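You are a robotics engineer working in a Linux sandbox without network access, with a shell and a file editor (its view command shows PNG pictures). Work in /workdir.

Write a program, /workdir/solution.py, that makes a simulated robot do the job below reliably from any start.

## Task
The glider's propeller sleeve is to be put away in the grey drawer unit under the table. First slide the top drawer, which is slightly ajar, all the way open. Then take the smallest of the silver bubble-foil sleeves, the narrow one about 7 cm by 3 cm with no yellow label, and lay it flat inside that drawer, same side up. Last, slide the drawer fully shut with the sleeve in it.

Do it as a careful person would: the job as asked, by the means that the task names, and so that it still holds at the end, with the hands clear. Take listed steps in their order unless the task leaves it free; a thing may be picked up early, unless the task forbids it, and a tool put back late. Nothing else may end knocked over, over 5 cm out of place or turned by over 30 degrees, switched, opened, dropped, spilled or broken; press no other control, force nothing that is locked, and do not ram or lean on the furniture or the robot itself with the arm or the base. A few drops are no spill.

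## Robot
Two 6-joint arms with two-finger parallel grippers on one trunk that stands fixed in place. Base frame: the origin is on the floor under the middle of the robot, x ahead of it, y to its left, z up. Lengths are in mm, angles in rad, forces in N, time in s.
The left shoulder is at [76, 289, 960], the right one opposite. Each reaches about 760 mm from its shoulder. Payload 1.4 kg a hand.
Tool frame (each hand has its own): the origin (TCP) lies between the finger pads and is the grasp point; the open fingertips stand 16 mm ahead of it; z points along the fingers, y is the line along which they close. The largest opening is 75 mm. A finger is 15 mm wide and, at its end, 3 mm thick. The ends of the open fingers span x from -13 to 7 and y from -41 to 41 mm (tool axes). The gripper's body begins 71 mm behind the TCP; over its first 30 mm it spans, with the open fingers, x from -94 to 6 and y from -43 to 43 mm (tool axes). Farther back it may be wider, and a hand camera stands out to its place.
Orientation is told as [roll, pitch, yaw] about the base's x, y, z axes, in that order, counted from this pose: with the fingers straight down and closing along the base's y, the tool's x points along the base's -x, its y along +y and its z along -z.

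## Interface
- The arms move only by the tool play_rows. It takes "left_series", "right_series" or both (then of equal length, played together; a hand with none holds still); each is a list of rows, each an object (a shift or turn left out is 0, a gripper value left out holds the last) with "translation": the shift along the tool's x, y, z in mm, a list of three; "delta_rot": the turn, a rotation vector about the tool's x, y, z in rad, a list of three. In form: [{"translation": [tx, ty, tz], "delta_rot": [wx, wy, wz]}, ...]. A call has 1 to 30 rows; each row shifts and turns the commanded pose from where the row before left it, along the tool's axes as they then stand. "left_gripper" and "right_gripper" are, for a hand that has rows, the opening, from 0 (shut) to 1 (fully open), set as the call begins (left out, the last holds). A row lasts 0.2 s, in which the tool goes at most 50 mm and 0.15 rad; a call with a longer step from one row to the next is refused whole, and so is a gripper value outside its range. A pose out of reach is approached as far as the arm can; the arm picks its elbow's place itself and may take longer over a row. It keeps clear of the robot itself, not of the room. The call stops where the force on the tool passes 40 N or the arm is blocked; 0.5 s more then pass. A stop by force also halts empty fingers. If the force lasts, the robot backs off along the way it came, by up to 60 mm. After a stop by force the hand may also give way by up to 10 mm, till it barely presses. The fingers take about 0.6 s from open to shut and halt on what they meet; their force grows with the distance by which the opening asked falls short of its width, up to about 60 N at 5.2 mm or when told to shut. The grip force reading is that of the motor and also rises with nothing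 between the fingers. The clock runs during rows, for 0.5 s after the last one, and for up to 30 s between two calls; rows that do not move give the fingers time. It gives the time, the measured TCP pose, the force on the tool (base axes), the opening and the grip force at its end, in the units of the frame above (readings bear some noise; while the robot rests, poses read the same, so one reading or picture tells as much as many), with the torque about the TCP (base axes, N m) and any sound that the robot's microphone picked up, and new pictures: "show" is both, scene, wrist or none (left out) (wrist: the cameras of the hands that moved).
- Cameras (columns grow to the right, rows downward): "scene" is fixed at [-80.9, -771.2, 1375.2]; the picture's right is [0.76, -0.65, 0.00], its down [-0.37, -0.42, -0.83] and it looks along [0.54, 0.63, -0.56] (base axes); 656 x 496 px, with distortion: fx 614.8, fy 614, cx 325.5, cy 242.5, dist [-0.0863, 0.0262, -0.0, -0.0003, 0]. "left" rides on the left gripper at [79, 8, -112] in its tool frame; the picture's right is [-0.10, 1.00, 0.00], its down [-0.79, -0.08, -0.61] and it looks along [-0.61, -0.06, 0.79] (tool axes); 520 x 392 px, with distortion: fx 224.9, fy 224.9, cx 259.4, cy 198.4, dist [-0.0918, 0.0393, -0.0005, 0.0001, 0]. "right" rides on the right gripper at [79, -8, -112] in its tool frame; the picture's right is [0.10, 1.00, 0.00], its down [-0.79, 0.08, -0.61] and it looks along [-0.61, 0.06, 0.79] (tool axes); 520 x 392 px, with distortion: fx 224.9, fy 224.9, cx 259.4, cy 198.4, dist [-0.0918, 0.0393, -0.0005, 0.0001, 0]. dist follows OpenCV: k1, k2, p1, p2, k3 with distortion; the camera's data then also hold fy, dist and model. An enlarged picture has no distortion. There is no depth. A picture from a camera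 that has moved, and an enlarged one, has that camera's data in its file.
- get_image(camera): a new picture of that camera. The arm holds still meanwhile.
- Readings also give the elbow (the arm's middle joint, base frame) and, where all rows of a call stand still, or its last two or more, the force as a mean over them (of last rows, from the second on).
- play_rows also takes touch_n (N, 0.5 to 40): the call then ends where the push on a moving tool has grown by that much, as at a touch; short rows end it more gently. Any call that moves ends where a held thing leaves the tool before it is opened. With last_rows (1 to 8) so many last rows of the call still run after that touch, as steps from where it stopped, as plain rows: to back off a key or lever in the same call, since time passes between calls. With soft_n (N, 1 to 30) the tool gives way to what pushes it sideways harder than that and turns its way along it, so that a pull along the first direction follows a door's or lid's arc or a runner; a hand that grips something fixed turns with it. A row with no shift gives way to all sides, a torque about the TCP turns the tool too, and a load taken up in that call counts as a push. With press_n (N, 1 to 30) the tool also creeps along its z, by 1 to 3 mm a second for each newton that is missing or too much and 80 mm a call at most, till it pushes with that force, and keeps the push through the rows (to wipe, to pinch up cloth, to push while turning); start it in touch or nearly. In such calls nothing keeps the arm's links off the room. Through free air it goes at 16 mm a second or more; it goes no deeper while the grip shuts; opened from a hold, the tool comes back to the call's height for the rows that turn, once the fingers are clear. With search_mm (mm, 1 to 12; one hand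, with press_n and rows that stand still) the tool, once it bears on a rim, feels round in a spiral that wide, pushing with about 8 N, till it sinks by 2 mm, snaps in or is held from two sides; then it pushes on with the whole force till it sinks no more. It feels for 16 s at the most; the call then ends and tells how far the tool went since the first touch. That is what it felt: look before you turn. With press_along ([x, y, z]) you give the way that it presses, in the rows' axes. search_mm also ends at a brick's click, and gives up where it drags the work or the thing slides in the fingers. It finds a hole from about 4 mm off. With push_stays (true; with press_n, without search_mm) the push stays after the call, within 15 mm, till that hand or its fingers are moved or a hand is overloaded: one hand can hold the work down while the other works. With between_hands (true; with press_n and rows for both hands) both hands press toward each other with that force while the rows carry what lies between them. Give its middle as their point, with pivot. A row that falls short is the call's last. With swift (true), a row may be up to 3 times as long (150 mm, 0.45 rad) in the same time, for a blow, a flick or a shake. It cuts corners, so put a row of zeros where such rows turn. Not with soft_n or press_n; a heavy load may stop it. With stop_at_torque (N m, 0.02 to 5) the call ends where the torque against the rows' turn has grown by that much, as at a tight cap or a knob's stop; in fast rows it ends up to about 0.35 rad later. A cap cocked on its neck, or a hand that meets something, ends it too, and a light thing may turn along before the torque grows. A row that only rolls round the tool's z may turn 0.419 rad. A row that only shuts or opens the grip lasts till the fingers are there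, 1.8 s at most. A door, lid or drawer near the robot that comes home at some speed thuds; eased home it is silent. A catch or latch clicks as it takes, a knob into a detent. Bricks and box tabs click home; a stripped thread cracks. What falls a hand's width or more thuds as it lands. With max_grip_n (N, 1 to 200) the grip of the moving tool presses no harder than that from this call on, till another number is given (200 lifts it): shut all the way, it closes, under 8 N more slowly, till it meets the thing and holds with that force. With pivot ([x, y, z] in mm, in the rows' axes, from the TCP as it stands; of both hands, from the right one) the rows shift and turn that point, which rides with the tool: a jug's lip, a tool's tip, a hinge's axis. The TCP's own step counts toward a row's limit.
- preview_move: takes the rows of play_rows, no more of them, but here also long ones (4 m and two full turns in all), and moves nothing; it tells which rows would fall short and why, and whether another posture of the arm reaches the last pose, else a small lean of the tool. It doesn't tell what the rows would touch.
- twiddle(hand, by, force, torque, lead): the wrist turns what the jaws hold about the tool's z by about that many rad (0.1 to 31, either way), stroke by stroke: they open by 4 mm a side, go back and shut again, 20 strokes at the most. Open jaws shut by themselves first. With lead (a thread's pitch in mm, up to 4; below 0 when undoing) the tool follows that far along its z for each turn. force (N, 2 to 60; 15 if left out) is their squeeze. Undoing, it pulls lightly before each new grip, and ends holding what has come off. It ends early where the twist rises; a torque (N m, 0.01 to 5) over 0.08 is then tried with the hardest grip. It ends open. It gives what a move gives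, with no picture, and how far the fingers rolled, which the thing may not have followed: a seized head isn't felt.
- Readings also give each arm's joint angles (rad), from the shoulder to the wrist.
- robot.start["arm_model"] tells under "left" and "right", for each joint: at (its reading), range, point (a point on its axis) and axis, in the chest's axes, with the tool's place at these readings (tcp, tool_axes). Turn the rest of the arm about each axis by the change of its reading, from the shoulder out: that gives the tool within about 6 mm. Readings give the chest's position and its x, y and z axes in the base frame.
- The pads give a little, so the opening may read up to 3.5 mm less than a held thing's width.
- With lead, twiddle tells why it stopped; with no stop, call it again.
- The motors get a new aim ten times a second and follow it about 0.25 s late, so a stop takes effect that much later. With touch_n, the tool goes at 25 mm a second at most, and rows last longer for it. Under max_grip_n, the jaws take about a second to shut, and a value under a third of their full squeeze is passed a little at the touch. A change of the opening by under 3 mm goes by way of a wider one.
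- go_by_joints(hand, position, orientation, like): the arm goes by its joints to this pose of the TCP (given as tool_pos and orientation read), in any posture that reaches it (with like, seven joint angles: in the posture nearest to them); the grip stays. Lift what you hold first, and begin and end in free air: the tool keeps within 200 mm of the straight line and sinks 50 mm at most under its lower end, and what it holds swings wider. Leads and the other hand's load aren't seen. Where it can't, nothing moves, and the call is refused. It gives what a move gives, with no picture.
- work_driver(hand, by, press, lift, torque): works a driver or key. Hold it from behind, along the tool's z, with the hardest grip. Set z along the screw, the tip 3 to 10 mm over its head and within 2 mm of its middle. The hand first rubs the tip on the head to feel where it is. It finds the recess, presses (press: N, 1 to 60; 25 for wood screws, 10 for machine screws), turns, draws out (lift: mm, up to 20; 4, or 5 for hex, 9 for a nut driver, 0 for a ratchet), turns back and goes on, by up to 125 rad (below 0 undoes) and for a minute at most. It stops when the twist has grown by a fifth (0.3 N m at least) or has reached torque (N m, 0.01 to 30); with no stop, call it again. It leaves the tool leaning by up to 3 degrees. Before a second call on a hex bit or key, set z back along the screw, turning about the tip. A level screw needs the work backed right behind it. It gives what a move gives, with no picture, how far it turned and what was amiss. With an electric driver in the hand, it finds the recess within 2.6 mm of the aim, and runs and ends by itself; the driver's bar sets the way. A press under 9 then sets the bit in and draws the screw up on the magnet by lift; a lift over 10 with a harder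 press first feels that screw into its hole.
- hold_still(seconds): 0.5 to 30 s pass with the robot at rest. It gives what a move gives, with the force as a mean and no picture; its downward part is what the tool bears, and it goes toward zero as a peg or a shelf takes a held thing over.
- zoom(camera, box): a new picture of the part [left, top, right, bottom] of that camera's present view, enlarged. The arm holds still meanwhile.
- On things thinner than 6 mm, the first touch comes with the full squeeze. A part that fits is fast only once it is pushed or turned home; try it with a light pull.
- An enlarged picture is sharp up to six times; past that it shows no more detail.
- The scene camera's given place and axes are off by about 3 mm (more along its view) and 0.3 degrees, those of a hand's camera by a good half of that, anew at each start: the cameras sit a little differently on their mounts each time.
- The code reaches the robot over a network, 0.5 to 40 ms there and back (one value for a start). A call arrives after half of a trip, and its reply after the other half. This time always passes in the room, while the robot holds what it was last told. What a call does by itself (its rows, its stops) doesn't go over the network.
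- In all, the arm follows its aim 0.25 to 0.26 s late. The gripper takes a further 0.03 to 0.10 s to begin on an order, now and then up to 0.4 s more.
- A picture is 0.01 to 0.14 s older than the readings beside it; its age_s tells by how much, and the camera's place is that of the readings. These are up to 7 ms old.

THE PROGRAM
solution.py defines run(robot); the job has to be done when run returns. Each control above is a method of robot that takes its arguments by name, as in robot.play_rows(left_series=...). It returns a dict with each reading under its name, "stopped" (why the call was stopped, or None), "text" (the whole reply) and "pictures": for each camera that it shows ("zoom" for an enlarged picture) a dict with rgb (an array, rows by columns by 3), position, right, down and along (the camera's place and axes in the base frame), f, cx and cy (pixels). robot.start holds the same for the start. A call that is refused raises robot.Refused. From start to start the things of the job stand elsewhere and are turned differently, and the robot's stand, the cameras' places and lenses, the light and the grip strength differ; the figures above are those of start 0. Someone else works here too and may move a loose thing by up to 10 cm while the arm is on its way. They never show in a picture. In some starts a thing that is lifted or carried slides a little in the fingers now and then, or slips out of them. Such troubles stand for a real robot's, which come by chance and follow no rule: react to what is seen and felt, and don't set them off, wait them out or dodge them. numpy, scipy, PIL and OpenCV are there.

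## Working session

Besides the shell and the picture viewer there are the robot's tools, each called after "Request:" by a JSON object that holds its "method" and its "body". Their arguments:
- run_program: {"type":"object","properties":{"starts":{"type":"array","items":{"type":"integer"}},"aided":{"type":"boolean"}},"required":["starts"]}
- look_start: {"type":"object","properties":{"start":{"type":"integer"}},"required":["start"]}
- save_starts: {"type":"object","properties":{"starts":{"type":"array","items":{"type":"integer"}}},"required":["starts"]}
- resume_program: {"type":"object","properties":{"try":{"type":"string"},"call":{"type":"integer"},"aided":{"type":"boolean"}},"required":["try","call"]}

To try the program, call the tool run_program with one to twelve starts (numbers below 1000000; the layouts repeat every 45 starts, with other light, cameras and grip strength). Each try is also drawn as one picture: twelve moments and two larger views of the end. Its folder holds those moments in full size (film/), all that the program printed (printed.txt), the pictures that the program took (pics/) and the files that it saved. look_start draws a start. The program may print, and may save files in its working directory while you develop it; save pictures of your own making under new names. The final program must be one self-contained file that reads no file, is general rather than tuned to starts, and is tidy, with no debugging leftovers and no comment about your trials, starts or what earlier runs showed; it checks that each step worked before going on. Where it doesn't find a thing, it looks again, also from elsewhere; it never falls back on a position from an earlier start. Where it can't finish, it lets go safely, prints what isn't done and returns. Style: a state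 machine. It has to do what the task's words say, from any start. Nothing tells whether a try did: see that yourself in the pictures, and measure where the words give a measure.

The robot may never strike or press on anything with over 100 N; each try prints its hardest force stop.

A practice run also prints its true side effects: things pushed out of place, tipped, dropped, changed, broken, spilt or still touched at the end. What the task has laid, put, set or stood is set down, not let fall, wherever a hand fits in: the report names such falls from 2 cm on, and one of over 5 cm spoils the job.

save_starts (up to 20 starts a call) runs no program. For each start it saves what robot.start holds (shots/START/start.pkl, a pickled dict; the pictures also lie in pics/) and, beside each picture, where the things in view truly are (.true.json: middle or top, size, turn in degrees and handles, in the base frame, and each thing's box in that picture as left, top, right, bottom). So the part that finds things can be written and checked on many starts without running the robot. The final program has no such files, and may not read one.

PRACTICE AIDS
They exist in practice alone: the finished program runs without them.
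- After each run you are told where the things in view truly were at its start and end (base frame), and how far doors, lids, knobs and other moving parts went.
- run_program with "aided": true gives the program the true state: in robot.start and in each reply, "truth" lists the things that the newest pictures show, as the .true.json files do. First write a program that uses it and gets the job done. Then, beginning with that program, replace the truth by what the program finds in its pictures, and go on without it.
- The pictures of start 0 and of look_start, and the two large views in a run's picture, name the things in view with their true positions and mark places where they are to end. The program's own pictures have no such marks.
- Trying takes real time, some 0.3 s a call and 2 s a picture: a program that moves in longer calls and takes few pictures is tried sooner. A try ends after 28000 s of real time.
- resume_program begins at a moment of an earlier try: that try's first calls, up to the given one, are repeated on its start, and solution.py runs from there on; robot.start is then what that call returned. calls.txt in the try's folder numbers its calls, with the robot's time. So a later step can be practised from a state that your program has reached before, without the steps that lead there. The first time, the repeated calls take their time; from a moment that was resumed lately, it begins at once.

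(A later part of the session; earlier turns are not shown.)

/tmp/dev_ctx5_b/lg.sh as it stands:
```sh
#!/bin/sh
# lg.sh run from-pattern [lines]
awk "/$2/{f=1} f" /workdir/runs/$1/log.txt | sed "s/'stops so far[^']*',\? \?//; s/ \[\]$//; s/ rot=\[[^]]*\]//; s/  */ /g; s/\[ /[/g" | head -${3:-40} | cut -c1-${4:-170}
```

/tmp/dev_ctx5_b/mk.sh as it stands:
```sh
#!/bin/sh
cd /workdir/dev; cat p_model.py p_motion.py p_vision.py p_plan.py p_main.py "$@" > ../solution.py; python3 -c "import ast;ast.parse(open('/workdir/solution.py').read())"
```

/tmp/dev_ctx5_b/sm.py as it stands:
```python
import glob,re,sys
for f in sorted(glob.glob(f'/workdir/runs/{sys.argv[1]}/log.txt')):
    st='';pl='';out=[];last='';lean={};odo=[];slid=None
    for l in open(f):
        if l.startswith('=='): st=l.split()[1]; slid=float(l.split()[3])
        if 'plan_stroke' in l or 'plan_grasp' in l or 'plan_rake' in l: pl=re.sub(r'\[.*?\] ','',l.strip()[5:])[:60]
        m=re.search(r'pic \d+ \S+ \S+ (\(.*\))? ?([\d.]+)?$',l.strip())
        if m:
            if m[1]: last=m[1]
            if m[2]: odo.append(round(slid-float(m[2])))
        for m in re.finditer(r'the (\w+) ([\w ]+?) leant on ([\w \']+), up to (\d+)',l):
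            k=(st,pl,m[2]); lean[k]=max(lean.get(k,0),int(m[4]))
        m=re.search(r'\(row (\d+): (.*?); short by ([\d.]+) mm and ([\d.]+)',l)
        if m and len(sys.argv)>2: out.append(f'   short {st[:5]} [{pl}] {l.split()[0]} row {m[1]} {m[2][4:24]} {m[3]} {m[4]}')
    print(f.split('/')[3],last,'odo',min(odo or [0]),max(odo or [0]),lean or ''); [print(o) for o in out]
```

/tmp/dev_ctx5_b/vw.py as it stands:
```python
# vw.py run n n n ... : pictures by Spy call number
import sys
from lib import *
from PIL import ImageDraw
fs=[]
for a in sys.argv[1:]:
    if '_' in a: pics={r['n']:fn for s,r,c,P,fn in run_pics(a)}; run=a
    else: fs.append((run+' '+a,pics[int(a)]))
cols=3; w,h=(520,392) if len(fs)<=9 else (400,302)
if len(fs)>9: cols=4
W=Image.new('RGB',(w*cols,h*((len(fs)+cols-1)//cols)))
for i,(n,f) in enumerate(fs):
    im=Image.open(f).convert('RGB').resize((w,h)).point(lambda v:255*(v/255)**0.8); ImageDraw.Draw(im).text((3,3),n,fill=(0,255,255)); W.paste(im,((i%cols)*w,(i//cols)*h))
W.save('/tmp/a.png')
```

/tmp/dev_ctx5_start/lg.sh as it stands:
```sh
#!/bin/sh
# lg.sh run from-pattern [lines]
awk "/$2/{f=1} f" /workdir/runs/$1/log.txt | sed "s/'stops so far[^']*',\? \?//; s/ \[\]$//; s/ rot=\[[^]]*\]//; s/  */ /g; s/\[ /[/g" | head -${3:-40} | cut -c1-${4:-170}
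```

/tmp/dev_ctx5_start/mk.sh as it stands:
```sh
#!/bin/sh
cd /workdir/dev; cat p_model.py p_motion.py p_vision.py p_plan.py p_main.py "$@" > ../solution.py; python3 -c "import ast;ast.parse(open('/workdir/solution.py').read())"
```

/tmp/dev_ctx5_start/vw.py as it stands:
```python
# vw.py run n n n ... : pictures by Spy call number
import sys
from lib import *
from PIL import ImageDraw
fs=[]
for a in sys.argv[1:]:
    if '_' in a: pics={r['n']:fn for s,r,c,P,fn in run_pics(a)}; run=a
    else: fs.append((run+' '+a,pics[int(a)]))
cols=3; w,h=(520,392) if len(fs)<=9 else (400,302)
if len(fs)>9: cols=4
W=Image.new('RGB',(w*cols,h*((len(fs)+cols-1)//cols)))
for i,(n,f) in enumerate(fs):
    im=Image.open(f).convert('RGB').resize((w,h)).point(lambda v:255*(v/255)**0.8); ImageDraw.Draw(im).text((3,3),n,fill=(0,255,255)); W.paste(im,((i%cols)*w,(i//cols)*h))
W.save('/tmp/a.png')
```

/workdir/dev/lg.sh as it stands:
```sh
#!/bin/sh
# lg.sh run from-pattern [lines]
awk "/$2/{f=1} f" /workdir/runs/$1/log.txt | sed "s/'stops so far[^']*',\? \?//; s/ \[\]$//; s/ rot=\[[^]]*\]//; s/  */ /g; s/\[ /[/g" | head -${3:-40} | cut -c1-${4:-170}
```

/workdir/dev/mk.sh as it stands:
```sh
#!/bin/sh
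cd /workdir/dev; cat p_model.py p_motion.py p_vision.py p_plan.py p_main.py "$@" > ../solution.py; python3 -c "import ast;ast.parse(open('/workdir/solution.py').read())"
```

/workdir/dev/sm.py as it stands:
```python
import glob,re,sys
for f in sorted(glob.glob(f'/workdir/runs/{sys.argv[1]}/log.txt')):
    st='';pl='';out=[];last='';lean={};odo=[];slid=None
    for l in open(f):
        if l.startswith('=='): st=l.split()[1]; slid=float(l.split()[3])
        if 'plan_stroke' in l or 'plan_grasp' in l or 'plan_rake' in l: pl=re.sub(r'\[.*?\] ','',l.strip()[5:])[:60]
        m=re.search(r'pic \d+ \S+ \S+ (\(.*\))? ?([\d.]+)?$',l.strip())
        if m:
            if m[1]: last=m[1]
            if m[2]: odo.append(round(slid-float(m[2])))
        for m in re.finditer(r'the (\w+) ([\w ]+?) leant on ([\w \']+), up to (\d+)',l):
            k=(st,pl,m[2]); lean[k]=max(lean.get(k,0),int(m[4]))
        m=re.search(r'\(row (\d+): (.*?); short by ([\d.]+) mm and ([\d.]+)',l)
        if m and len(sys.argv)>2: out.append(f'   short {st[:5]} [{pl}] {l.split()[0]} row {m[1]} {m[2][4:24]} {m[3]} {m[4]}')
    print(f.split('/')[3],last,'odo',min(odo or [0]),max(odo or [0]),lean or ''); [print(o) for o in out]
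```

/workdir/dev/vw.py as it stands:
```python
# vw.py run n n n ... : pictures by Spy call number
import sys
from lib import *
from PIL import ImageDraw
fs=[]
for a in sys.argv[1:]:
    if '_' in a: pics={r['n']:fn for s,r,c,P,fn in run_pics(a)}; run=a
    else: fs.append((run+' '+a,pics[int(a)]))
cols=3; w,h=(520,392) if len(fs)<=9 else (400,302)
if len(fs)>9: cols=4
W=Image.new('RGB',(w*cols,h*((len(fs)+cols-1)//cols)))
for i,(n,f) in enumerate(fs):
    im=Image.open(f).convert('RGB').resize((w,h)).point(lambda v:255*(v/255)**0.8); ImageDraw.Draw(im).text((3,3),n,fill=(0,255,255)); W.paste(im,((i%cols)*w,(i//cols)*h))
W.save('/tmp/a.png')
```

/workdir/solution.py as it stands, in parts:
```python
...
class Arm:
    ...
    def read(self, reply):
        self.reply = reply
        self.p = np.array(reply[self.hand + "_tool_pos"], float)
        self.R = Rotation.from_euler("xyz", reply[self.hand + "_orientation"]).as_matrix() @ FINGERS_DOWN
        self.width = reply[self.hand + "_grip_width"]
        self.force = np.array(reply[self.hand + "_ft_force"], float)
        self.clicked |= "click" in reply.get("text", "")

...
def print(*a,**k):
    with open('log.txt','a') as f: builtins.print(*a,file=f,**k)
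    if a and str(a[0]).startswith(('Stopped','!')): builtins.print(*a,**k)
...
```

Request:
{"method": "run_program", "body": {"starts": [274,290,311,319,321,335,317,348,351,356,336,330], "aided": true}}

```text
start 274: the program ran to its end; ended at 231 s after 127 calls; force stops 0; side effects: none; picture: runs/038_start274/film.png
truly, at the start (base frame, mm): top table drawer unit drawer middle [635.0, -337.0, 588.0], slid to 40.0 (shut 0.0, open 445.0); padded propeller sleeve middle [744.0, 50.0, 804.0], turned -45.0 degrees
truly, at the end (base frame, mm): top table drawer unit drawer middle [663.0, -366.0, 588.0], slid to 0.0 (shut 0.0, open 445.0); padded propeller sleeve middle [815.0, -317.0, 583.0], turned -30.0 degrees
truly, parts that move: top table drawer unit drawer slides from 0 (shut) to 445 (open) mm: 40 at the start, 0 to 445 on the way, 0 at the end; second table drawer unit drawer slides from 0 (shut) to 445 (open) mm: 0 at the start, 0 to 0 on the way, 0 at the end; third table drawer unit drawer slides from 0 (shut) to 445 (open) mm: 0 at the start, 0 to 0 on the way, 0 at the end; calibrate button slides from 0 (shut) to 2 (open) mm: -0 at the start, -0 to -0 on the way, -0 at the end; throttle stick turns from -28 (shut) to 28 (open) degrees: -28 at the start, -28 to -28 on the way, -28 at the end; transmitter power switch slides from 0 (shut) to 12 (open) mm: 0 at the start, 0 to 0 on the way, 0 at the end; rate switch turns from -18 (shut) to 18 (open) degrees: -18 at the start, -18 to -18 on the way, -18 at the end; aileron stick turns from -28 (shut) to 28 (open) degrees: -0 at the start, -0 to -0 on the way, -0 at the end
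! surv open2 insp find appr touc rake find appr touc rake appr touc pick lay_ chec shut2 <click> fini

start 290: the program ran to its end; ended at 214 s after 117 calls; force stops 0; side effects: none; picture: runs/038_start290/film.png
truly, at the start (base frame, mm): top table drawer unit drawer middle [634.0, -337.0, 588.0], slid to 40.0 (shut 0.0, open 445.0); padded propeller sleeve middle [761.0, 18.0, 804.0], turned 12.0 degrees
truly, at the end (base frame, mm): top table drawer unit drawer middle [663.0, -366.0, 588.0], slid to 0.0 (shut 0.0, open 445.0); padded propeller sleeve middle [768.0, -297.0, 583.0], turned -23.0 degrees
truly, parts that move: top table drawer unit drawer slides from 0 (shut) to 445 (open) mm: 40 at the start, 0 to 445 on the way, 0 at the end; second table drawer unit drawer slides from 0 (shut) to 445 (open) mm: 0 at the start, 0 to 0 on the way, 0 at the end; third table drawer unit drawer slides from 0 (shut) to 445 (open) mm: 0 at the start, 0 to 0 on the way, 0 at the end; calibrate button slides from 0 (shut) to 2 (open) mm: -0 at the start, -0 to -0 on the way, -0 at the end; throttle stick turns from -28 (shut) to 28 (open) degrees: -28 at the start, -28 to -28 on the way, -28 at the end; transmitter power switch slides from 0 (shut) to 12 (open) mm: 0 at the start, 0 to 0 on the way, 0 at the end; aileron stick turns from -28 (shut) to 28 (open) degrees: -0 at the start, -0 to -0 on the way, -0 at the end; rate switch turns from -18 (shut) to 18 (open) degrees: -18 at the start, -18 to -18 on the way, -18 at the end
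! surv open2 insp find appr touc pick tran find appr touc pick lay_ chec shut2 <click> fini

start 311: the program ran to its end; ended at 290 s after 214 calls; force stops 0; side effects: none; picture: runs/038_start311/film.png
truly, at the start (base frame, mm): top table drawer unit drawer middle [787.0, -90.0, 588.0], slid to 40.0 (shut 0.0, open 445.0); padded propeller sleeve middle [680.0, 166.0, 804.0], turned -97.0 degrees
truly, at the end (base frame, mm): top table drawer unit drawer middle [827.0, -90.0, 588.0], slid to 0.0 (shut 0.0, open 445.0); padded propeller sleeve middle [896.0, 29.0, 583.0], turned -33.0 degrees
truly, parts that move: top table drawer unit drawer slides from 0 (shut) to 445 (open) mm: 40 at the start, 0 to 445 on the way, 0 at the end; second table drawer unit drawer slides from 0 (shut) to 445 (open) mm: 0 at the start, 0 to 0 on the way, 0 at the end; third table drawer unit drawer slides from 0 (shut) to 445 (open) mm: 0 at the start, 0 to 0 on the way, 0 at the end; calibrate button slides from 0 (shut) to 2 (open) mm: -0 at the start, -0 to -0 on the way, -0 at the end; throttle stick turns from -28 (shut) to 28 (open) degrees: -28 at the start, -28 to -28 on the way, -28 at the end; aileron stick turns from -28 (shut) to 28 (open) degrees: -0 at the start, -0 to -0 on the way, -0 at the end; transmitter power switch slides from 0 (shut) to 12 (open) mm: 0 at the start, 0 to 0 on the way, 0 at the end; flap switch turns from -18 (shut) to 18 (open) degrees: -18 at the start, -18 to -18 on the way, -18 at the end
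! surv open4 insp find appr3 touc rake appr touc appr touc2 pick lay_ chec shut4 <click> fini

start 319: the program ran to its end; ended at 198 s after 105 calls; force stops 0; side effects: none; picture: runs/038_start319/film.png
truly, at the start (base frame, mm): top table drawer unit drawer middle [635.0, -337.0, 588.0], slid to 40.0 (shut 0.0, open 445.0); padded propeller sleeve middle [744.0, 50.0, 804.0], turned -45.0 degrees
truly, at the end (base frame, mm): top table drawer unit drawer middle [663.0, -366.0, 588.0], slid to 0.0 (shut 0.0, open 445.0); padded propeller sleeve middle [795.0, -301.0, 583.0], turned -29.0 degrees
truly, parts that move: top table drawer unit drawer slides from 0 (shut) to 445 (open) mm: 40 at the start, 0 to 445 on the way, 0 at the end; second table drawer unit drawer slides from 0 (shut) to 445 (open) mm: 0 at the start, 0 to 0 on the way, 0 at the end; third table drawer unit drawer slides from 0 (shut) to 445 (open) mm: 0 at the start, 0 to 0 on the way, 0 at the end; calibrate button slides from 0 (shut) to 2 (open) mm: -0 at the start, -0 to -0 on the way, -0 at the end; throttle stick turns from -28 (shut) to 28 (open) degrees: -28 at the start, -28 to -28 on the way, -28 at the end; transmitter power switch slides from 0 (shut) to 12 (open) mm: 0 at the start, 0 to 0 on the way, 0 at the end; aileron stick turns from -28 (shut) to 28 (open) degrees: -0 at the start, -0 to -0 on the way, -0 at the end; rate switch turns from -18 (shut) to 18 (open) degrees: -18 at the start, -18 to -18 on the way, -18 at the end
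! surv open2 insp find appr touc rake appr touc pick lay_ chec shut2 <click> fini

start 321: the program ran to its end; ended at 221 s after 123 calls; force stops 0; side effects: none; picture: runs/038_start321/film.png
truly, at the start (base frame, mm): top table drawer unit drawer middle [634.0, -408.0, 588.0], slid to 40.0 (shut 0.0, open 445.0); padded propeller sleeve middle [763.0, -16.0, 804.0], turned 153.0 degrees
truly, at the end (base frame, mm): top table drawer unit drawer middle [663.0, -436.0, 588.0], slid to 0.0 (shut 0.0, open 445.0); padded propeller sleeve middle [810.0, -375.0, 583.0], turned 161.0 degrees
truly, parts that move: top table drawer unit drawer slides from 0 (shut) to 445 (open) mm: 40 at the start, 0 to 445 on the way, 0 at the end; second table drawer unit drawer slides from 0 (shut) to 445 (open) mm: 0 at the start, 0 to 0 on the way, 0 at the end; calibrate button slides from 0 (shut) to 2 (open) mm: -0 at the start, -0 to -0 on the way, -0 at the end; third table drawer unit drawer slides from 0 (shut) to 445 (open) mm: 0 at the start, 0 to 0 on the way, 0 at the end; throttle stick turns from -28 (shut) to 28 (open) degrees: -28 at the start, -28 to -28 on the way, -28 at the end; transmitter power switch slides from 0 (shut) to 12 (open) mm: 0 at the start, 0 to 0 on the way, 0 at the end; aileron stick turns from -28 (shut) to 28 (open) degrees: -0 at the start, -0 to -0 on the way, -0 at the end; rate switch turns from -18 (shut) to 18 (open) degrees: -18 at the start, -18 to -18 on the way, -18 at the end
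! surv open2 insp find appr touc pick tran find appr touc pick lay_ chec shut2 <click> fini

start 335: the program ran to its end; ended at 224 s after 124 calls; force stops 0; side effects: none; picture: runs/038_start335/film.png
truly, at the start (base frame, mm): top table drawer unit drawer middle [634.0, -337.0, 588.0], slid to 40.0 (shut 0.0, open 445.0); padded propeller sleeve middle [761.0, 18.0, 804.0], turned 12.0 degrees; pencil middle [572.0, -259.0, 582.0], turned -132.0 degrees
truly, at the end (base frame, mm): top table drawer unit drawer middle [663.0, -366.0, 588.0], slid to 0.0 (shut 0.0, open 445.0); padded propeller sleeve middle [794.0, -311.0, 583.0], turned -19.0 degrees
truly, parts that move: top table drawer unit drawer slides from 0 (shut) to 445 (open) mm: 40 at the start, 0 to 445 on the way, 0 at the end; second table drawer unit drawer slides from 0 (shut) to 445 (open) mm: 0 at the start, 0 to 0 on the way, 0 at the end; third table drawer unit drawer slides from 0 (shut) to 445 (open) mm: 0 at the start, 0 to 0 on the way, 0 at the end; calibrate button slides from 0 (shut) to 2 (open) mm: -0 at the start, -0 to -0 on the way, -0 at the end; throttle stick turns from -28 (shut) to 28 (open) degrees: -28 at the start, -28 to -28 on the way, -28 at the end; transmitter power switch slides from 0 (shut) to 12 (open) mm: 0 at the start, 0 to 0 on the way, 0 at the end; aileron stick turns from -28 (shut) to 28 (open) degrees: -0 at the start, -0 to -0 on the way, -0 at the end; rate switch turns from -18 (shut) to 18 (open) degrees: -18 at the start, -18 to -18 on the way, -18 at the end
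! surv open2 insp find appr touc pick tran find appr touc pick lay_ chec shut2 <click> fini

start 317: the program ran to its end; ended at 269 s after 175 calls; force stops 0; side effects: none; picture: runs/038_start317/film.png
truly, at the start (base frame, mm): top table drawer unit drawer middle [887.0, -190.0, 588.0], slid to 40.0 (shut 0.0, open 445.0); padded propeller sleeve middle [769.0, 172.0, 804.0], turned -125.0 degrees
truly, at the end (base frame, mm): top table drawer unit drawer middle [927.0, -190.0, 588.0], slid to 0.0 (shut 0.0, open 445.0); padded propeller sleeve middle [996.0, -40.0, 583.0], turned 163.0 degrees
truly, parts that move: top table drawer unit drawer slides from 0 (shut) to 445 (open) mm: 40 at the start, 0 to 445 on the way, 0 at the end; second table drawer unit drawer slides from 0 (shut) to 445 (open) mm: 0 at the start, 0 to 0 on the way, 0 at the end; third table drawer unit drawer slides from 0 (shut) to 445 (open) mm: 0 at the start, 0 to 0 on the way, 0 at the end; calibrate button slides from 0 (shut) to 2 (open) mm: -0 at the start, -0 to -0 on the way, -0 at the end; throttle stick turns from -28 (shut) to 28 (open) degrees: -28 at the start, -28 to -28 on the way, -28 at the end; transmitter power switch slides from 0 (shut) to 12 (open) mm: 0 at the start, 0 to 0 on the way, 0 at the end; rate switch turns from -18 (shut) to 18 (open) degrees: -18 at the start, -18 to -18 on the way, -18 at the end; aileron stick turns from -28 (shut) to 28 (open) degrees: -0 at the start, -0 to -0 on the way, -0 at the end
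! surv open2 insp find appr touc rake appr touc rake appr touc pick appr2 touc pick tran find appr touc pick lay_ chec shut2 <click> fini

start 348: the program ran to its end; ended at 273 s after 189 calls; force stops 3, the hardest at 40 N; side effects: none; picture: runs/038_start348/film.png
truly, at the start (base frame, mm): top table drawer unit drawer middle [787.0, -90.0, 588.0], slid to 40.0 (shut 0.0, open 445.0); padded propeller sleeve middle [694.0, 6.0, 804.0], turned -8.0 degrees
truly, at the end (base frame, mm): top table drawer unit drawer middle [827.0, -90.0, 588.0], slid to 0.0 (shut 0.0, open 445.0); padded propeller sleeve middle [846.0, 90.0, 583.0], turned -18.0 degrees
truly, parts that move: top table drawer unit drawer slides from 0 (shut) to 445 (open) mm: 40 at the start, 0 to 445 on the way, 0 at the end; second table drawer unit drawer slides from 0 (shut) to 445 (open) mm: 0 at the start, 0 to 0 on the way, 0 at the end; calibrate button slides from 0 (shut) to 2 (open) mm: -0 at the start, -0 to -0 on the way, -0 at the end; third table drawer unit drawer slides from 0 (shut) to 445 (open) mm: 0 at the start, 0 to 0 on the way, 0 at the end; aileron stick turns from -28 (shut) to 28 (open) degrees: -0 at the start, -0 to -0 on the way, -0 at the end; servo tester switch slides from 0 (shut) to 12 (open) mm: 0 at the start, 0 to 0 on the way, 0 at the end; flap switch turns from -18 (shut) to 18 (open) degrees: -18 at the start, -18 to -18 on the way, -18 at the end; transmitter power switch slides from 0 (shut) to 12 (open) mm: 0 at the start, 0 to 0 on the way, 0 at the end
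! surv open5 insp find appr touc [STOP the force on the] rake appr touc rake appr touc pick lay_ [STOP the force on the] chec shut4 <click> fini

start 351: the program ran to its end; ended at 225 s after 149 calls; force stops 0; side effects: none; picture: runs/038_start351/film.png
truly, at the start (base frame, mm): top table drawer unit drawer middle [787.0, -90.0, 588.0], slid to 40.0 (shut 0.0, open 445.0); padded propeller sleeve middle [717.0, 113.0, 804.0], turned 35.0 degrees
truly, at the end (base frame, mm): top table drawer unit drawer middle [827.0, -90.0, 588.0], slid to 0.0 (shut 0.0, open 445.0); padded propeller sleeve middle [912.0, 57.0, 583.0], turned 19.0 degrees; vice screw bar middle [80.0, 655.0, 896.0], turned to -0.0 degrees (shut 0.0, open 200.0); vice jaw middle [80.0, 730.0, 920.0], slid to -0.0 (shut 0.0, open 80.0)
truly, parts that move: top table drawer unit drawer slides from 0 (shut) to 445 (open) mm: 40 at the start, 0 to 445 on the way, 0 at the end; vice screw bar turns from 0 (shut) to 200 (open) degrees: -0 at the start, -0 to -0 on the way, -0 at the end; vice jaw slides from 0 (shut) to 80 (open) mm: -0 at the start, -0 to -0 on the way, -0 at the end; second table drawer unit drawer slides from 0 (shut) to 445 (open) mm: 0 at the start, 0 to 0 on the way, 0 at the end; third table drawer unit drawer slides from 0 (shut) to 445 (open) mm: 0 at the start, 0 to 0 on the way, 0 at the end; calibrate button slides from 0 (shut) to 2 (open) mm: -0 at the start, -0 to -0 on the way, -0 at the end; aileron stick turns from -28 (shut) to 28 (open) degrees: -0 at the start, -0 to -0 on the way, -0 at the end; transmitter power switch slides from 0 (shut) to 12 (open) mm: 0 at the start, 0 to 0 on the way, 0 at the end
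! surv open3 [short] open insp find appr touc rake appr touc pick lay_ chec shut3 <click> fini

start 356: the program ran to its end; ended at 226 s after 159 calls; force stops 0; side effects: none; picture: runs/038_start356/film.png
truly, at the start (base frame, mm): top table drawer unit drawer middle [787.0, -90.0, 588.0], slid to 40.0 (shut 0.0, open 445.0); padded propeller sleeve middle [680.0, 166.0, 804.0], turned -97.0 degrees
truly, at the end (base frame, mm): top table drawer unit drawer middle [827.0, -90.0, 588.0], slid to 0.0 (shut 0.0, open 445.0); padded propeller sleeve middle [923.0, 18.0, 583.0], turned -28.0 degrees; vice screw bar middle [80.0, 655.0, 896.0], turned to -0.0 degrees (shut 0.0, open 200.0)
truly, parts that move: top table drawer unit drawer slides from 0 (shut) to 445 (open) mm: 40 at the start, 0 to 445 on the way, 0 at the end; vice screw bar turns from 0 (shut) to 200 (open) degrees: -0 at the start, -0 to -0 on the way, -0 at the end; vice jaw slides from 0 (shut) to 80 (open) mm: -0 at the start, -0 to -0 on the way, -0 at the end; second table drawer unit drawer slides from 0 (shut) to 445 (open) mm: 0 at the start, 0 to 0 on the way, 0 at the end; third table drawer unit drawer slides from 0 (shut) to 445 (open) mm: 0 at the start, 0 to 0 on the way, 0 at the end; calibrate button slides from 0 (shut) to 2 (open) mm: -0 at the start, -0 to -0 on the way, -0 at the end; throttle stick turns from -28 (shut) to 28 (open) degrees: -28 at the start, -28 to -28 on the way, -28 at the end; aileron stick turns from -28 (shut) to 28 (open) degrees: -0 at the start, -0 to -0 on the way, -0 at the end
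! surv open4 insp find appr2 touc pick lay_ chec shut4 <click> fini

start 336: the program ran to its end; ended at 212 s after 142 calls; force stops 0; side effects: none; picture: runs/038_start336/film.png
truly, at the start (base frame, mm): top table drawer unit drawer middle [787.0, -90.0, 588.0], slid to 40.0 (shut 0.0, open 445.0); padded propeller sleeve middle [698.0, 188.0, 804.0], turned -98.0 degrees
truly, at the end (base frame, mm): top table drawer unit drawer middle [827.0, -90.0, 588.0], slid to 0.0 (shut 0.0, open 445.0); padded propeller sleeve middle [875.0, 34.0, 583.0], turned -19.0 degrees
truly, parts that move: top table drawer unit drawer slides from 0 (shut) to 445 (open) mm: 40 at the start, 0 to 445 on the way, 0 at the end; second table drawer unit drawer slides from 0 (shut) to 445 (open) mm: 0 at the start, 0 to 0 on the way, 0 at the end; third table drawer unit drawer slides from 0 (shut) to 445 (open) mm: 0 at the start, 0 to 0 on the way, 0 at the end; calibrate button slides from 0 (shut) to 2 (open) mm: -0 at the start, -0 to -0 on the way, -0 at the end; throttle stick turns from -28 (shut) to 28 (open) degrees: -28 at the start, -28 to -28 on the way, -28 at the end; transmitter power switch slides from 0 (shut) to 12 (open) mm: 0 at the start, 0 to 0 on the way, 0 at the end; aileron stick turns from -28 (shut) to 28 (open) degrees: -0 at the start, -0 to -0 on the way, -0 at the end; rate switch turns from -18 (shut) to 18 (open) degrees: -18 at the start, -18 to -18 on the way, -18 at the end
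! surv open [short] open [short] open2 insp find appr touc rake appr touc pick lay_ chec shut3 <click> fini

start 330: the program ran to its end; ended at 238 s after 167 calls; force stops 0; side effects: none; picture: runs/038_start330/film.png
truly, at the start (base frame, mm): top table drawer unit drawer middle [887.0, -190.0, 588.0], slid to 40.0 (shut 0.0, open 445.0); padded propeller sleeve middle [767.0, 171.0, 804.0], turned -50.0 degrees
truly, at the end (base frame, mm): top table drawer unit drawer middle [927.0, -190.0, 588.0], slid to 0.0 (shut 0.0, open 445.0); padded propeller sleeve middle [995.0, -47.0, 583.0], turned -15.0 degrees
truly, parts that move: top table drawer unit drawer slides from 0 (shut) to 445 (open) mm: 40 at the start, 0 to 445 on the way, 0 at the end; second table drawer unit drawer slides from 0 (shut) to 445 (open) mm: 0 at the start, 0 to 0 on the way, 0 at the end; third table drawer unit drawer slides from 0 (shut) to 445 (open) mm: 0 at the start, 0 to 0 on the way, 0 at the end; calibrate button slides from 0 (shut) to 2 (open) mm: -0 at the start, -0 to -0 on the way, -0 at the end; throttle stick turns from -28 (shut) to 28 (open) degrees: -28 at the start, -28 to -28 on the way, -28 at the end; transmitter power switch slides from 0 (shut) to 12 (open) mm: 0 at the start, 0 to 0 on the way, 0 at the end; rate switch turns from -18 (shut) to 18 (open) degrees: -18 at the start, -18 to -18 on the way, -18 at the end; aileron stick turns from -28 (shut) to 28 (open) degrees: -0 at the start, -0 to -0 on the way, -0 at the end
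! surv open2 insp find appr touc rake appr touc rake appr touc rake appr touc rake appr touc pick lay_ chec shut2 <click> fini
```

```bash
cd /workdir/dev; python3 sm.py '038_*' | cut -c1-220; ./lg.sh 038_start317 "== pick_up" 16 150; grep -B6 -A3 "STOP\|force on the tool" ../runs/038_start348/log.txt | sed "s/'stops so far[^']*',\? \?//; s/ rot=\[[^]]*\]//; s/  */ /g" | cut -c1-200 | head -40
```

```text
038_start274 ([498.0, -1.0, 583.0], -15.0, 0) odo 0 15 
038_start290 ([451.0, 21.0, 583.0], -8.0, 0) odo 0 1 
038_start311 ([540.0, 29.0, 583.0], -18.0, 0) odo 0 6 
038_start317 ([547.0, -39.0, 583.0], 177.0, 0) odo 0 2 
038_start319 ([478.0, 16.0, 583.0], -14.0, 0) odo 0 16 
038_start321 ([493.0, -58.0, 583.0], 176.0, 0) odo 0 1 
038_start330 ([546.0, -47.0, 583.0], 0.0, 0) odo 0 3 
038_start335 ([476.0, 6.0, 583.0], -4.0, 0) odo 0 1 
038_start336 ([429.0, 34.0, 583.0], -4.0, 0) odo 0 6 
038_start348 ([495.0, 90.0, 583.0], -3.0, 0) odo 0 14 
038_start351 ([464.0, 57.0, 583.0], 34.0, 0) odo 0 7 
038_start356 ([569.0, 18.0, 583.0], -12.0, 0) odo 0 5 
== pick_up slid 445
 1r l t=119.7 p=[715.6 113.6 815. ] err=[2.3 -2.9 16.6] F=[-0.8 -0.6 2.9] w=74.7 gf=0.1 
 8r l t=125.8 p=[719. 114.7 819.7] err=[5.7 -1.8 21.3] F=[-5. 3. 3.] w=12.7 gf=0.3 
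 6r l t=127.5 p=[719. 114.7 819.7] err=[5.7 -1.8 21.3] F=[-4.7 3.5 2.8] w=12.7 gf=0.4 
 1r l t=128.7 p=[717.7 110.9 815.1] err=[4.4 -5.6 16.7] F=[-6. 3.1 2.6] w=74.9 gf=0.1 
 13r l t=131.8 p=[711.3 115.4 885.8] err=[-2. -1.1 -14.5] F=[-3.5 2.3 -1.8] w=74.9 gf=0.1 
== approach slid 445
 plan_grasp None
 plan_rake None
 plan_grasp left [711.3 108.7 810.7] head 33 pitch 14 roll 0
 1r l t=133.5 p=[710.6 111.6 886.9] err=[-0.7 2.9 -7.8] F=[0.9 0.2 -1.4] w=74.9 gf=0.1 
 pic 92 approach ['left'] ([705.0, 100.0, 804.0], -139.0, 0) 445.0
 true_turn [-1.5 -0.4 -0.3]
 match_sleeve 0.74 [752.7 120.2 804.5] 45 elev 11
 match_sleeve 0.87 [712.4 98.4 804.5] 38 elev 12
 pic 93 approach ['scene'] ([705.0, 100.0, 804.0], -139.0, 0) 445.0
 match_sleeve 0.92 [691.8 -10.2 804.5] 7 elev 42
 pic 83 approach ['scene'] ([694.0, 6.0, 804.0], 7.0, 0) 445.0
 match_sleeve 0.93 [684.7 18.3 804.5] 7 elev 33
 fuse [691. 0.4 804.5]
 jaw tilt 38.6 sag 15
== touch_down slid 445
 10r l t=123.7 p=[701.2 -21.6 848.7] err=[ 2.1 -1.2 14.4] F=[ 9.8 -5.8 -1.9] w=0.0 gf=44.3 ['stopped in row 10 (left hand): the force on the tool passed its limit at 40 N (the readings are from after 
 1r l t=124.5 p=[701.9 -21.8 847.3] err=[ 0.7 -0.2 3.6] F=[ 9.7 -5.2 -1.2] w=0.0 gf=44.9 []
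 1r l t=125.2 p=[701.1 -20.9 838.9] err=[-0.1 0.7 0.2] F=[10. -4.7 -1.7] w=0.0 gf=44.4 []
 1r l t=125.9 p=[701.7 -21.4 838. ] err=[0.5 0.2 4.3] F=[ 3.7 -1.7 -1.7] w=0.0 gf=44.4 []
--
 28r l t=196.6 p=[395.3 78.8 636.7] err=[-18.2 10.8 -3.4] F=[-1.2 2. 3.3] w=22.3 gf=9.6 []
 5r l t=198.2 p=[394.9 79.4 603.6] err=[-18.6 11.4 -1.5] F=[-3.4 2.7 6. ] w=22.3 gf=9.4 []
 1r l t=198.9 p=[394.7 79.3 603.1] err=[-18.8 11.3 3. ] F=[-4.4 4. 12.8] w=22.3 gf=8.9 []
 1r l t=199.6 p=[395. 79.6 602.5] err=[-18.5 11.6 7.4] F=[-6.2 4.5 17.2] w=22.3 gf=9.3 []
 1r l t=200.4 p=[398. 79.4 602.6] err=[-15.5 11.4 12.5] F=[-6.9 3.3 19. ] w=22.3 gf=8.7 []
 1r l t=201.1 p=[402.4 79.2 602.3] err=[-11.1 11.2 17.2] F=[-7.4 4.3 21.9] w=22.3 gf=9.4 []
 3r l t=202.0 p=[408.6 87.6 606.5] err=[-4.9 19.6 21.4] F=[1.2 0.2 0.8] w=50.2 gf=0.0 ['stopped in row 1 (left hand): the force on the tool passed its limit at 40 N (the readings are from after the st
 8r l t=204.1 p=[407.4 88. 680.6] err=[-1.2 0.4 -5.9] F=[ 2.7 -1.3 -3.6] w=50.2 gf=0.0 []
== check_sleeve slid 445
 pic 145 check_sleeve ['left'] ([411.0, 90.0, 583.0], -3.0, 0) 431.3
--
 1r l t=264.5 p=[593.6 75.7 619.3] err=[ 1.4 -2.8 6.5] F=[-4.8 3.4 7. ] w=0.0 gf=7.6 ['heard: click', ]
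 1r l t=265.2 p=[594.8 76.3 619.2] err=[ 1.5 -2.2 6.4] F=[-3.5 1.8 4.3] w=0.0 gf=7.6 []
 1r l t=265.9 p=[594.8 76.3 619.1] err=[ 1.5 -2.2 6.3] F=[-2.9 1.5 4.2] w=0.0 gf=7.2 []
 3r l t=267.1 p=[554.8 82.4 603.4] err=[-3.5 3.6 -9.4] F=[ 3.7 -2.7 -4.8] w=0.0 gf=7.8 []
== finish slid 0
 27r l t=273.1 p=[ 151.4 301. 1014.5] err=[2.4 1.1 1.3] F=[1.6 0.2 2.4] w=0.0 gf=7.7 []
! surv open5 insp find appr touc [STOP the force on the] rake appr touc rake appr touc pick lay_ [STOP the force on the] chec shut4 <click> fini
```

```bash
cd /workdir/dev; awk '/== pick_up/{f=1} f' ../runs/038_start348/log.txt | head -22 | sed "s/  */ /g" | cut -c1-330; grep -n "true_turn" ../runs/038_start348/log.txt | tr '\n' ' '; ls ../runs/038_start348/film; python3 vw.py 038_start348 145 82
```

```text
== pick_up slid 445
 1r l t=177.5 p=[644.6 105.3 827.9] err=[-1.7 4.2 12.8] rot=[ 0.9 0.3 -0.1] F=[-8.4 3.5 3.7] w=75.0 gf=0.0 ['stops so far: 1, the hardest at 40 N']
 8r l t=183.1 p=[652.3 100.7 828.2] err=[ 6. -0.4 13.1] rot=[-0.2 -1.7 -0.1] F=[ 7.2 -1.9 4.3] w=22.9 gf=6.3 ['stops so far: 1, the hardest at 40 N']
 6r l t=184.8 p=[652.2 100.7 828.2] err=[ 5.9 -0.4 13.1] rot=[-0.2 -1.7 -0.1] F=[ 7.2 -2.3 3.2] w=22.9 gf=6.1 ['stops so far: 1, the hardest at 40 N']
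 7r l t=186.7 p=[650.2 102.1 885.9] err=[ 5.8 0.2 16.3] rot=[-0.4 -2. 0. ] F=[-10.4 3.8 0.4] w=22.9 gf=6.5 ['stops so far: 1, the hardest at 40 N']
== lay_down slid 445
 plan_carry 52 spots; [271.9 148. 595.1] head -0 pitch 54 roll 0
 28r l t=196.6 p=[395.3 78.8 636.7] err=[-18.2 10.8 -3.4] rot=[ 1.2 3.2 -0.2] F=[-1.2 2. 3.3] w=22.3 gf=9.6 ['stops so far: 2, the hardest at 40 N']
 5r l t=198.2 p=[394.9 79.4 603.6] err=[-18.6 11.4 -1.5] rot=[ 1.2 3.1 -0.2] F=[-3.4 2.7 6. ] w=22.3 gf=9.4 ['stops so far: 2, the hardest at 40 N']
 1r l t=198.9 p=[394.7 79.3 603.1] err=[-18.8 11.3 3. ] rot=[ 1.3 3.2 -0.2] F=[-4.4 4. 12.8] w=22.3 gf=8.9 ['stops so far: 2, the hardest at 40 N']
 1r l t=199.6 p=[395. 79.6 602.5] err=[-18.5 11.6 7.4] rot=[ 1.6 3.3 -0.2] F=[-6.2 4.5 17.2] w=22.3 gf=9.3 ['stops so far: 2, the hardest at 40 N']
 1r l t=200.4 p=[398. 79.4 602.6] err=[-15.5 11.4 12.5] rot=[ 2.2 2.7 -0.2] F=[-6.9 3.3 19. ] w=22.3 gf=8.7 ['stops so far: 2, the hardest at 40 N']
 1r l t=201.1 p=[402.4 79.2 602.3] err=[-11.1 11.2 17.2] rot=[2.7 1.7 0. ] F=[-7.4 4.3 21.9] w=22.3 gf=9.4 ['stops so far: 2, the hardest at 40 N']
 3r l t=202.0 p=[408.6 87.6 606.5] err=[-4.9 19.6 21.4] rot=[4.6 0.3 1.2] F=[1.2 0.2 0.8] w=50.2 gf=0.0 ['stops so far: 3, the hardest at 40 N', 'stopped in row 1 (left hand): the force on the tool passed its limit at 40 N (the readings are from after the stop); the commanded pose is now the measured one']
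 8r l t=204.1 p=[407.4 88. 680.6] err=[-1.2 0.4 -5.9] rot=[-0.3 0.3 -0.3] F=[ 2.7 -1.3 -3.6] w=50.2 gf=0.0 ['stops so far: 3, the hardest at 40 N']
== check_sleeve slid 445
 pic 145 check_sleeve ['left'] ([411.0, 90.0, 583.0], -3.0, 0) 431.3
 match_sleeve 0.68 [410.6 78.5 582. ] -0 elev 47
== shut_drawer slid 445
 plan_stroke wall left 445->345 False head -0 pitch 60 roll 0
 5r l t=208.0 p=[336.6 160.8 679.1] err=[-0.7 3.2 -1.5] rot=[0.3 0.4 0.7] F=[ 1.1 -0.3 -1.7] w=66.3 gf=0.0 ['stops so far: 3, the hardest at 40 N']
 pic 149 hold_wall ['left'] ([411.0, 90.0, 583.0], -3.0, 0) 431.3
90:    true_turn [-2.7 -1.1 -0.2] 100:    true_turn [1.  4.8 0.1] 122:    true_turn [ 0.3  4.9 -0.4] 130:    true_turn [1.6 4.8 0.1] 148:    true_turn [ 0.6  4.9 -0.1] 155:    true_turn [-1.1  4.1 -0.3] 170:    true_turn [0.2 4.3 0.1] 00_0s.png
01_13s.png
02_36s.png
03_57s.png
04_73s.png
05_95s.png
06_112s.png
07_135s.png
08_157s.png
09_183s.png
10_233s.png
11_273s.png
```

View /workdir/runs/038_start348/film.png

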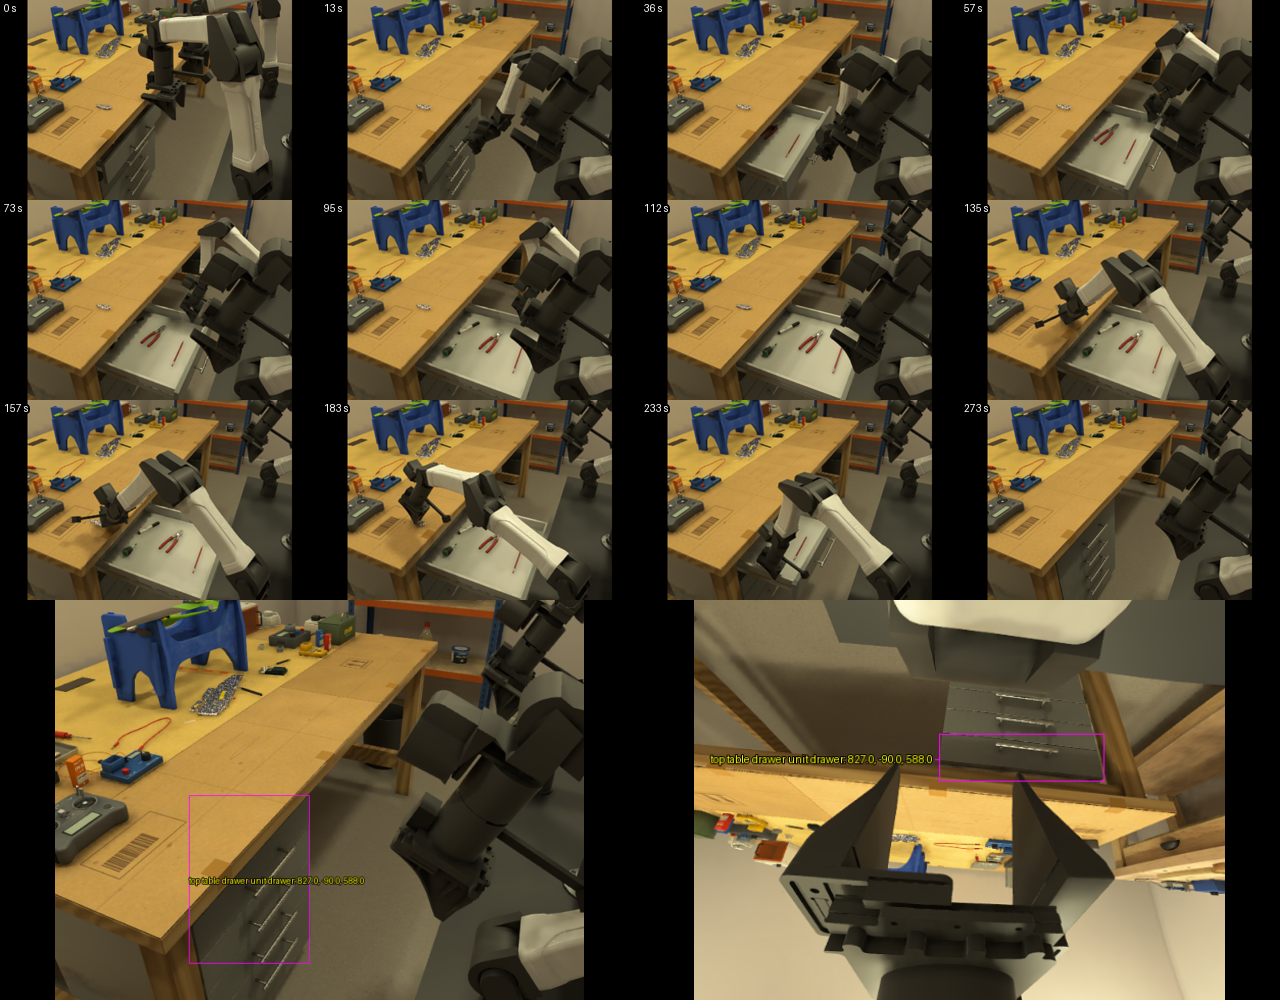

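```bash
cd /workdir/dev; ./mk.sh; python3 - <<'EOF'
import ast,re,collections
src=open('/workdir/solution.py').read(); t=ast.parse(src)
loads=collections.Counter(n.id for n in ast.walk(t) if isinstance(n,ast.Name) and isinstance(n.ctx,ast.Load))
attrs=collections.Counter(n.attr for n in ast.walk(t) if isinstance(n,ast.Attribute) and isinstance(n.ctx,ast.Load))
for n in t.body:
    names=[]
    if isinstance(n,(ast.FunctionDef,ast.ClassDef)): names=[n.name]
    elif isinstance(n,ast.Assign): names=[x.id for tt in n.targets for x in ast.walk(tt) if isinstance(x,ast.Name)]
    elif isinstance(n,(ast.Import,ast.ImportFrom)): names=[a.asname or a.name for a in n.names]
    for k in names:
        if not loads[k]: print('unused top',k)
    if isinstance(n,ast.ClassDef):
        for m in n.body:
            if isinstance(m,ast.FunctionDef) and not attrs[m.name] and m.name!='__init__': print('unused method',m.name)
for n in ast.walk(t):
    if isinstance(n,ast.Attribute) and isinstance(n.ctx,ast.Store) and not attrs[n.attr]: print('unused attr',n.attr)
    if isinstance(n,ast.FunctionDef):
        st={x.id for x in ast.walk(n) if isinstance(x,ast.Name) and isinstance(x.ctx,ast.Store)}|{a.arg for a in n.args.args}
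        ld={x.id for x in ast.walk(n) if isinstance(x,ast.Name) and isinstance(x.ctx,ast.Load)}
        u=st-ld-{'_','self'}
        if u: print('unused local',n.name,u)
print(max(map(len,src.split('\n'))),len(src.split('\n')))
print([l for l in src.split('\n') if re.search(r'print|open\(|truth|start \d|trial|practice|debug',l)])
EOF
```

```text
unused top run
120 1408
['            print(f"Stopped: {trouble}. Not done: {\'; \'.join(self.todo) or \'park the arm\'}.")', '        print("Not done: set the sleeve down by hand. It slipped into the drawer and stays where it fell.")']
```

```bash
cd /workdir/dev; ./mk.sh; mkdir -p /tmp/dev_ctx6_b; cp p_*.py ../solution.py /tmp/dev_ctx6_b; md5sum ../solution.py
```

```text
992c93a055720c9601b8c8aded94a74e  ../solution.py
```

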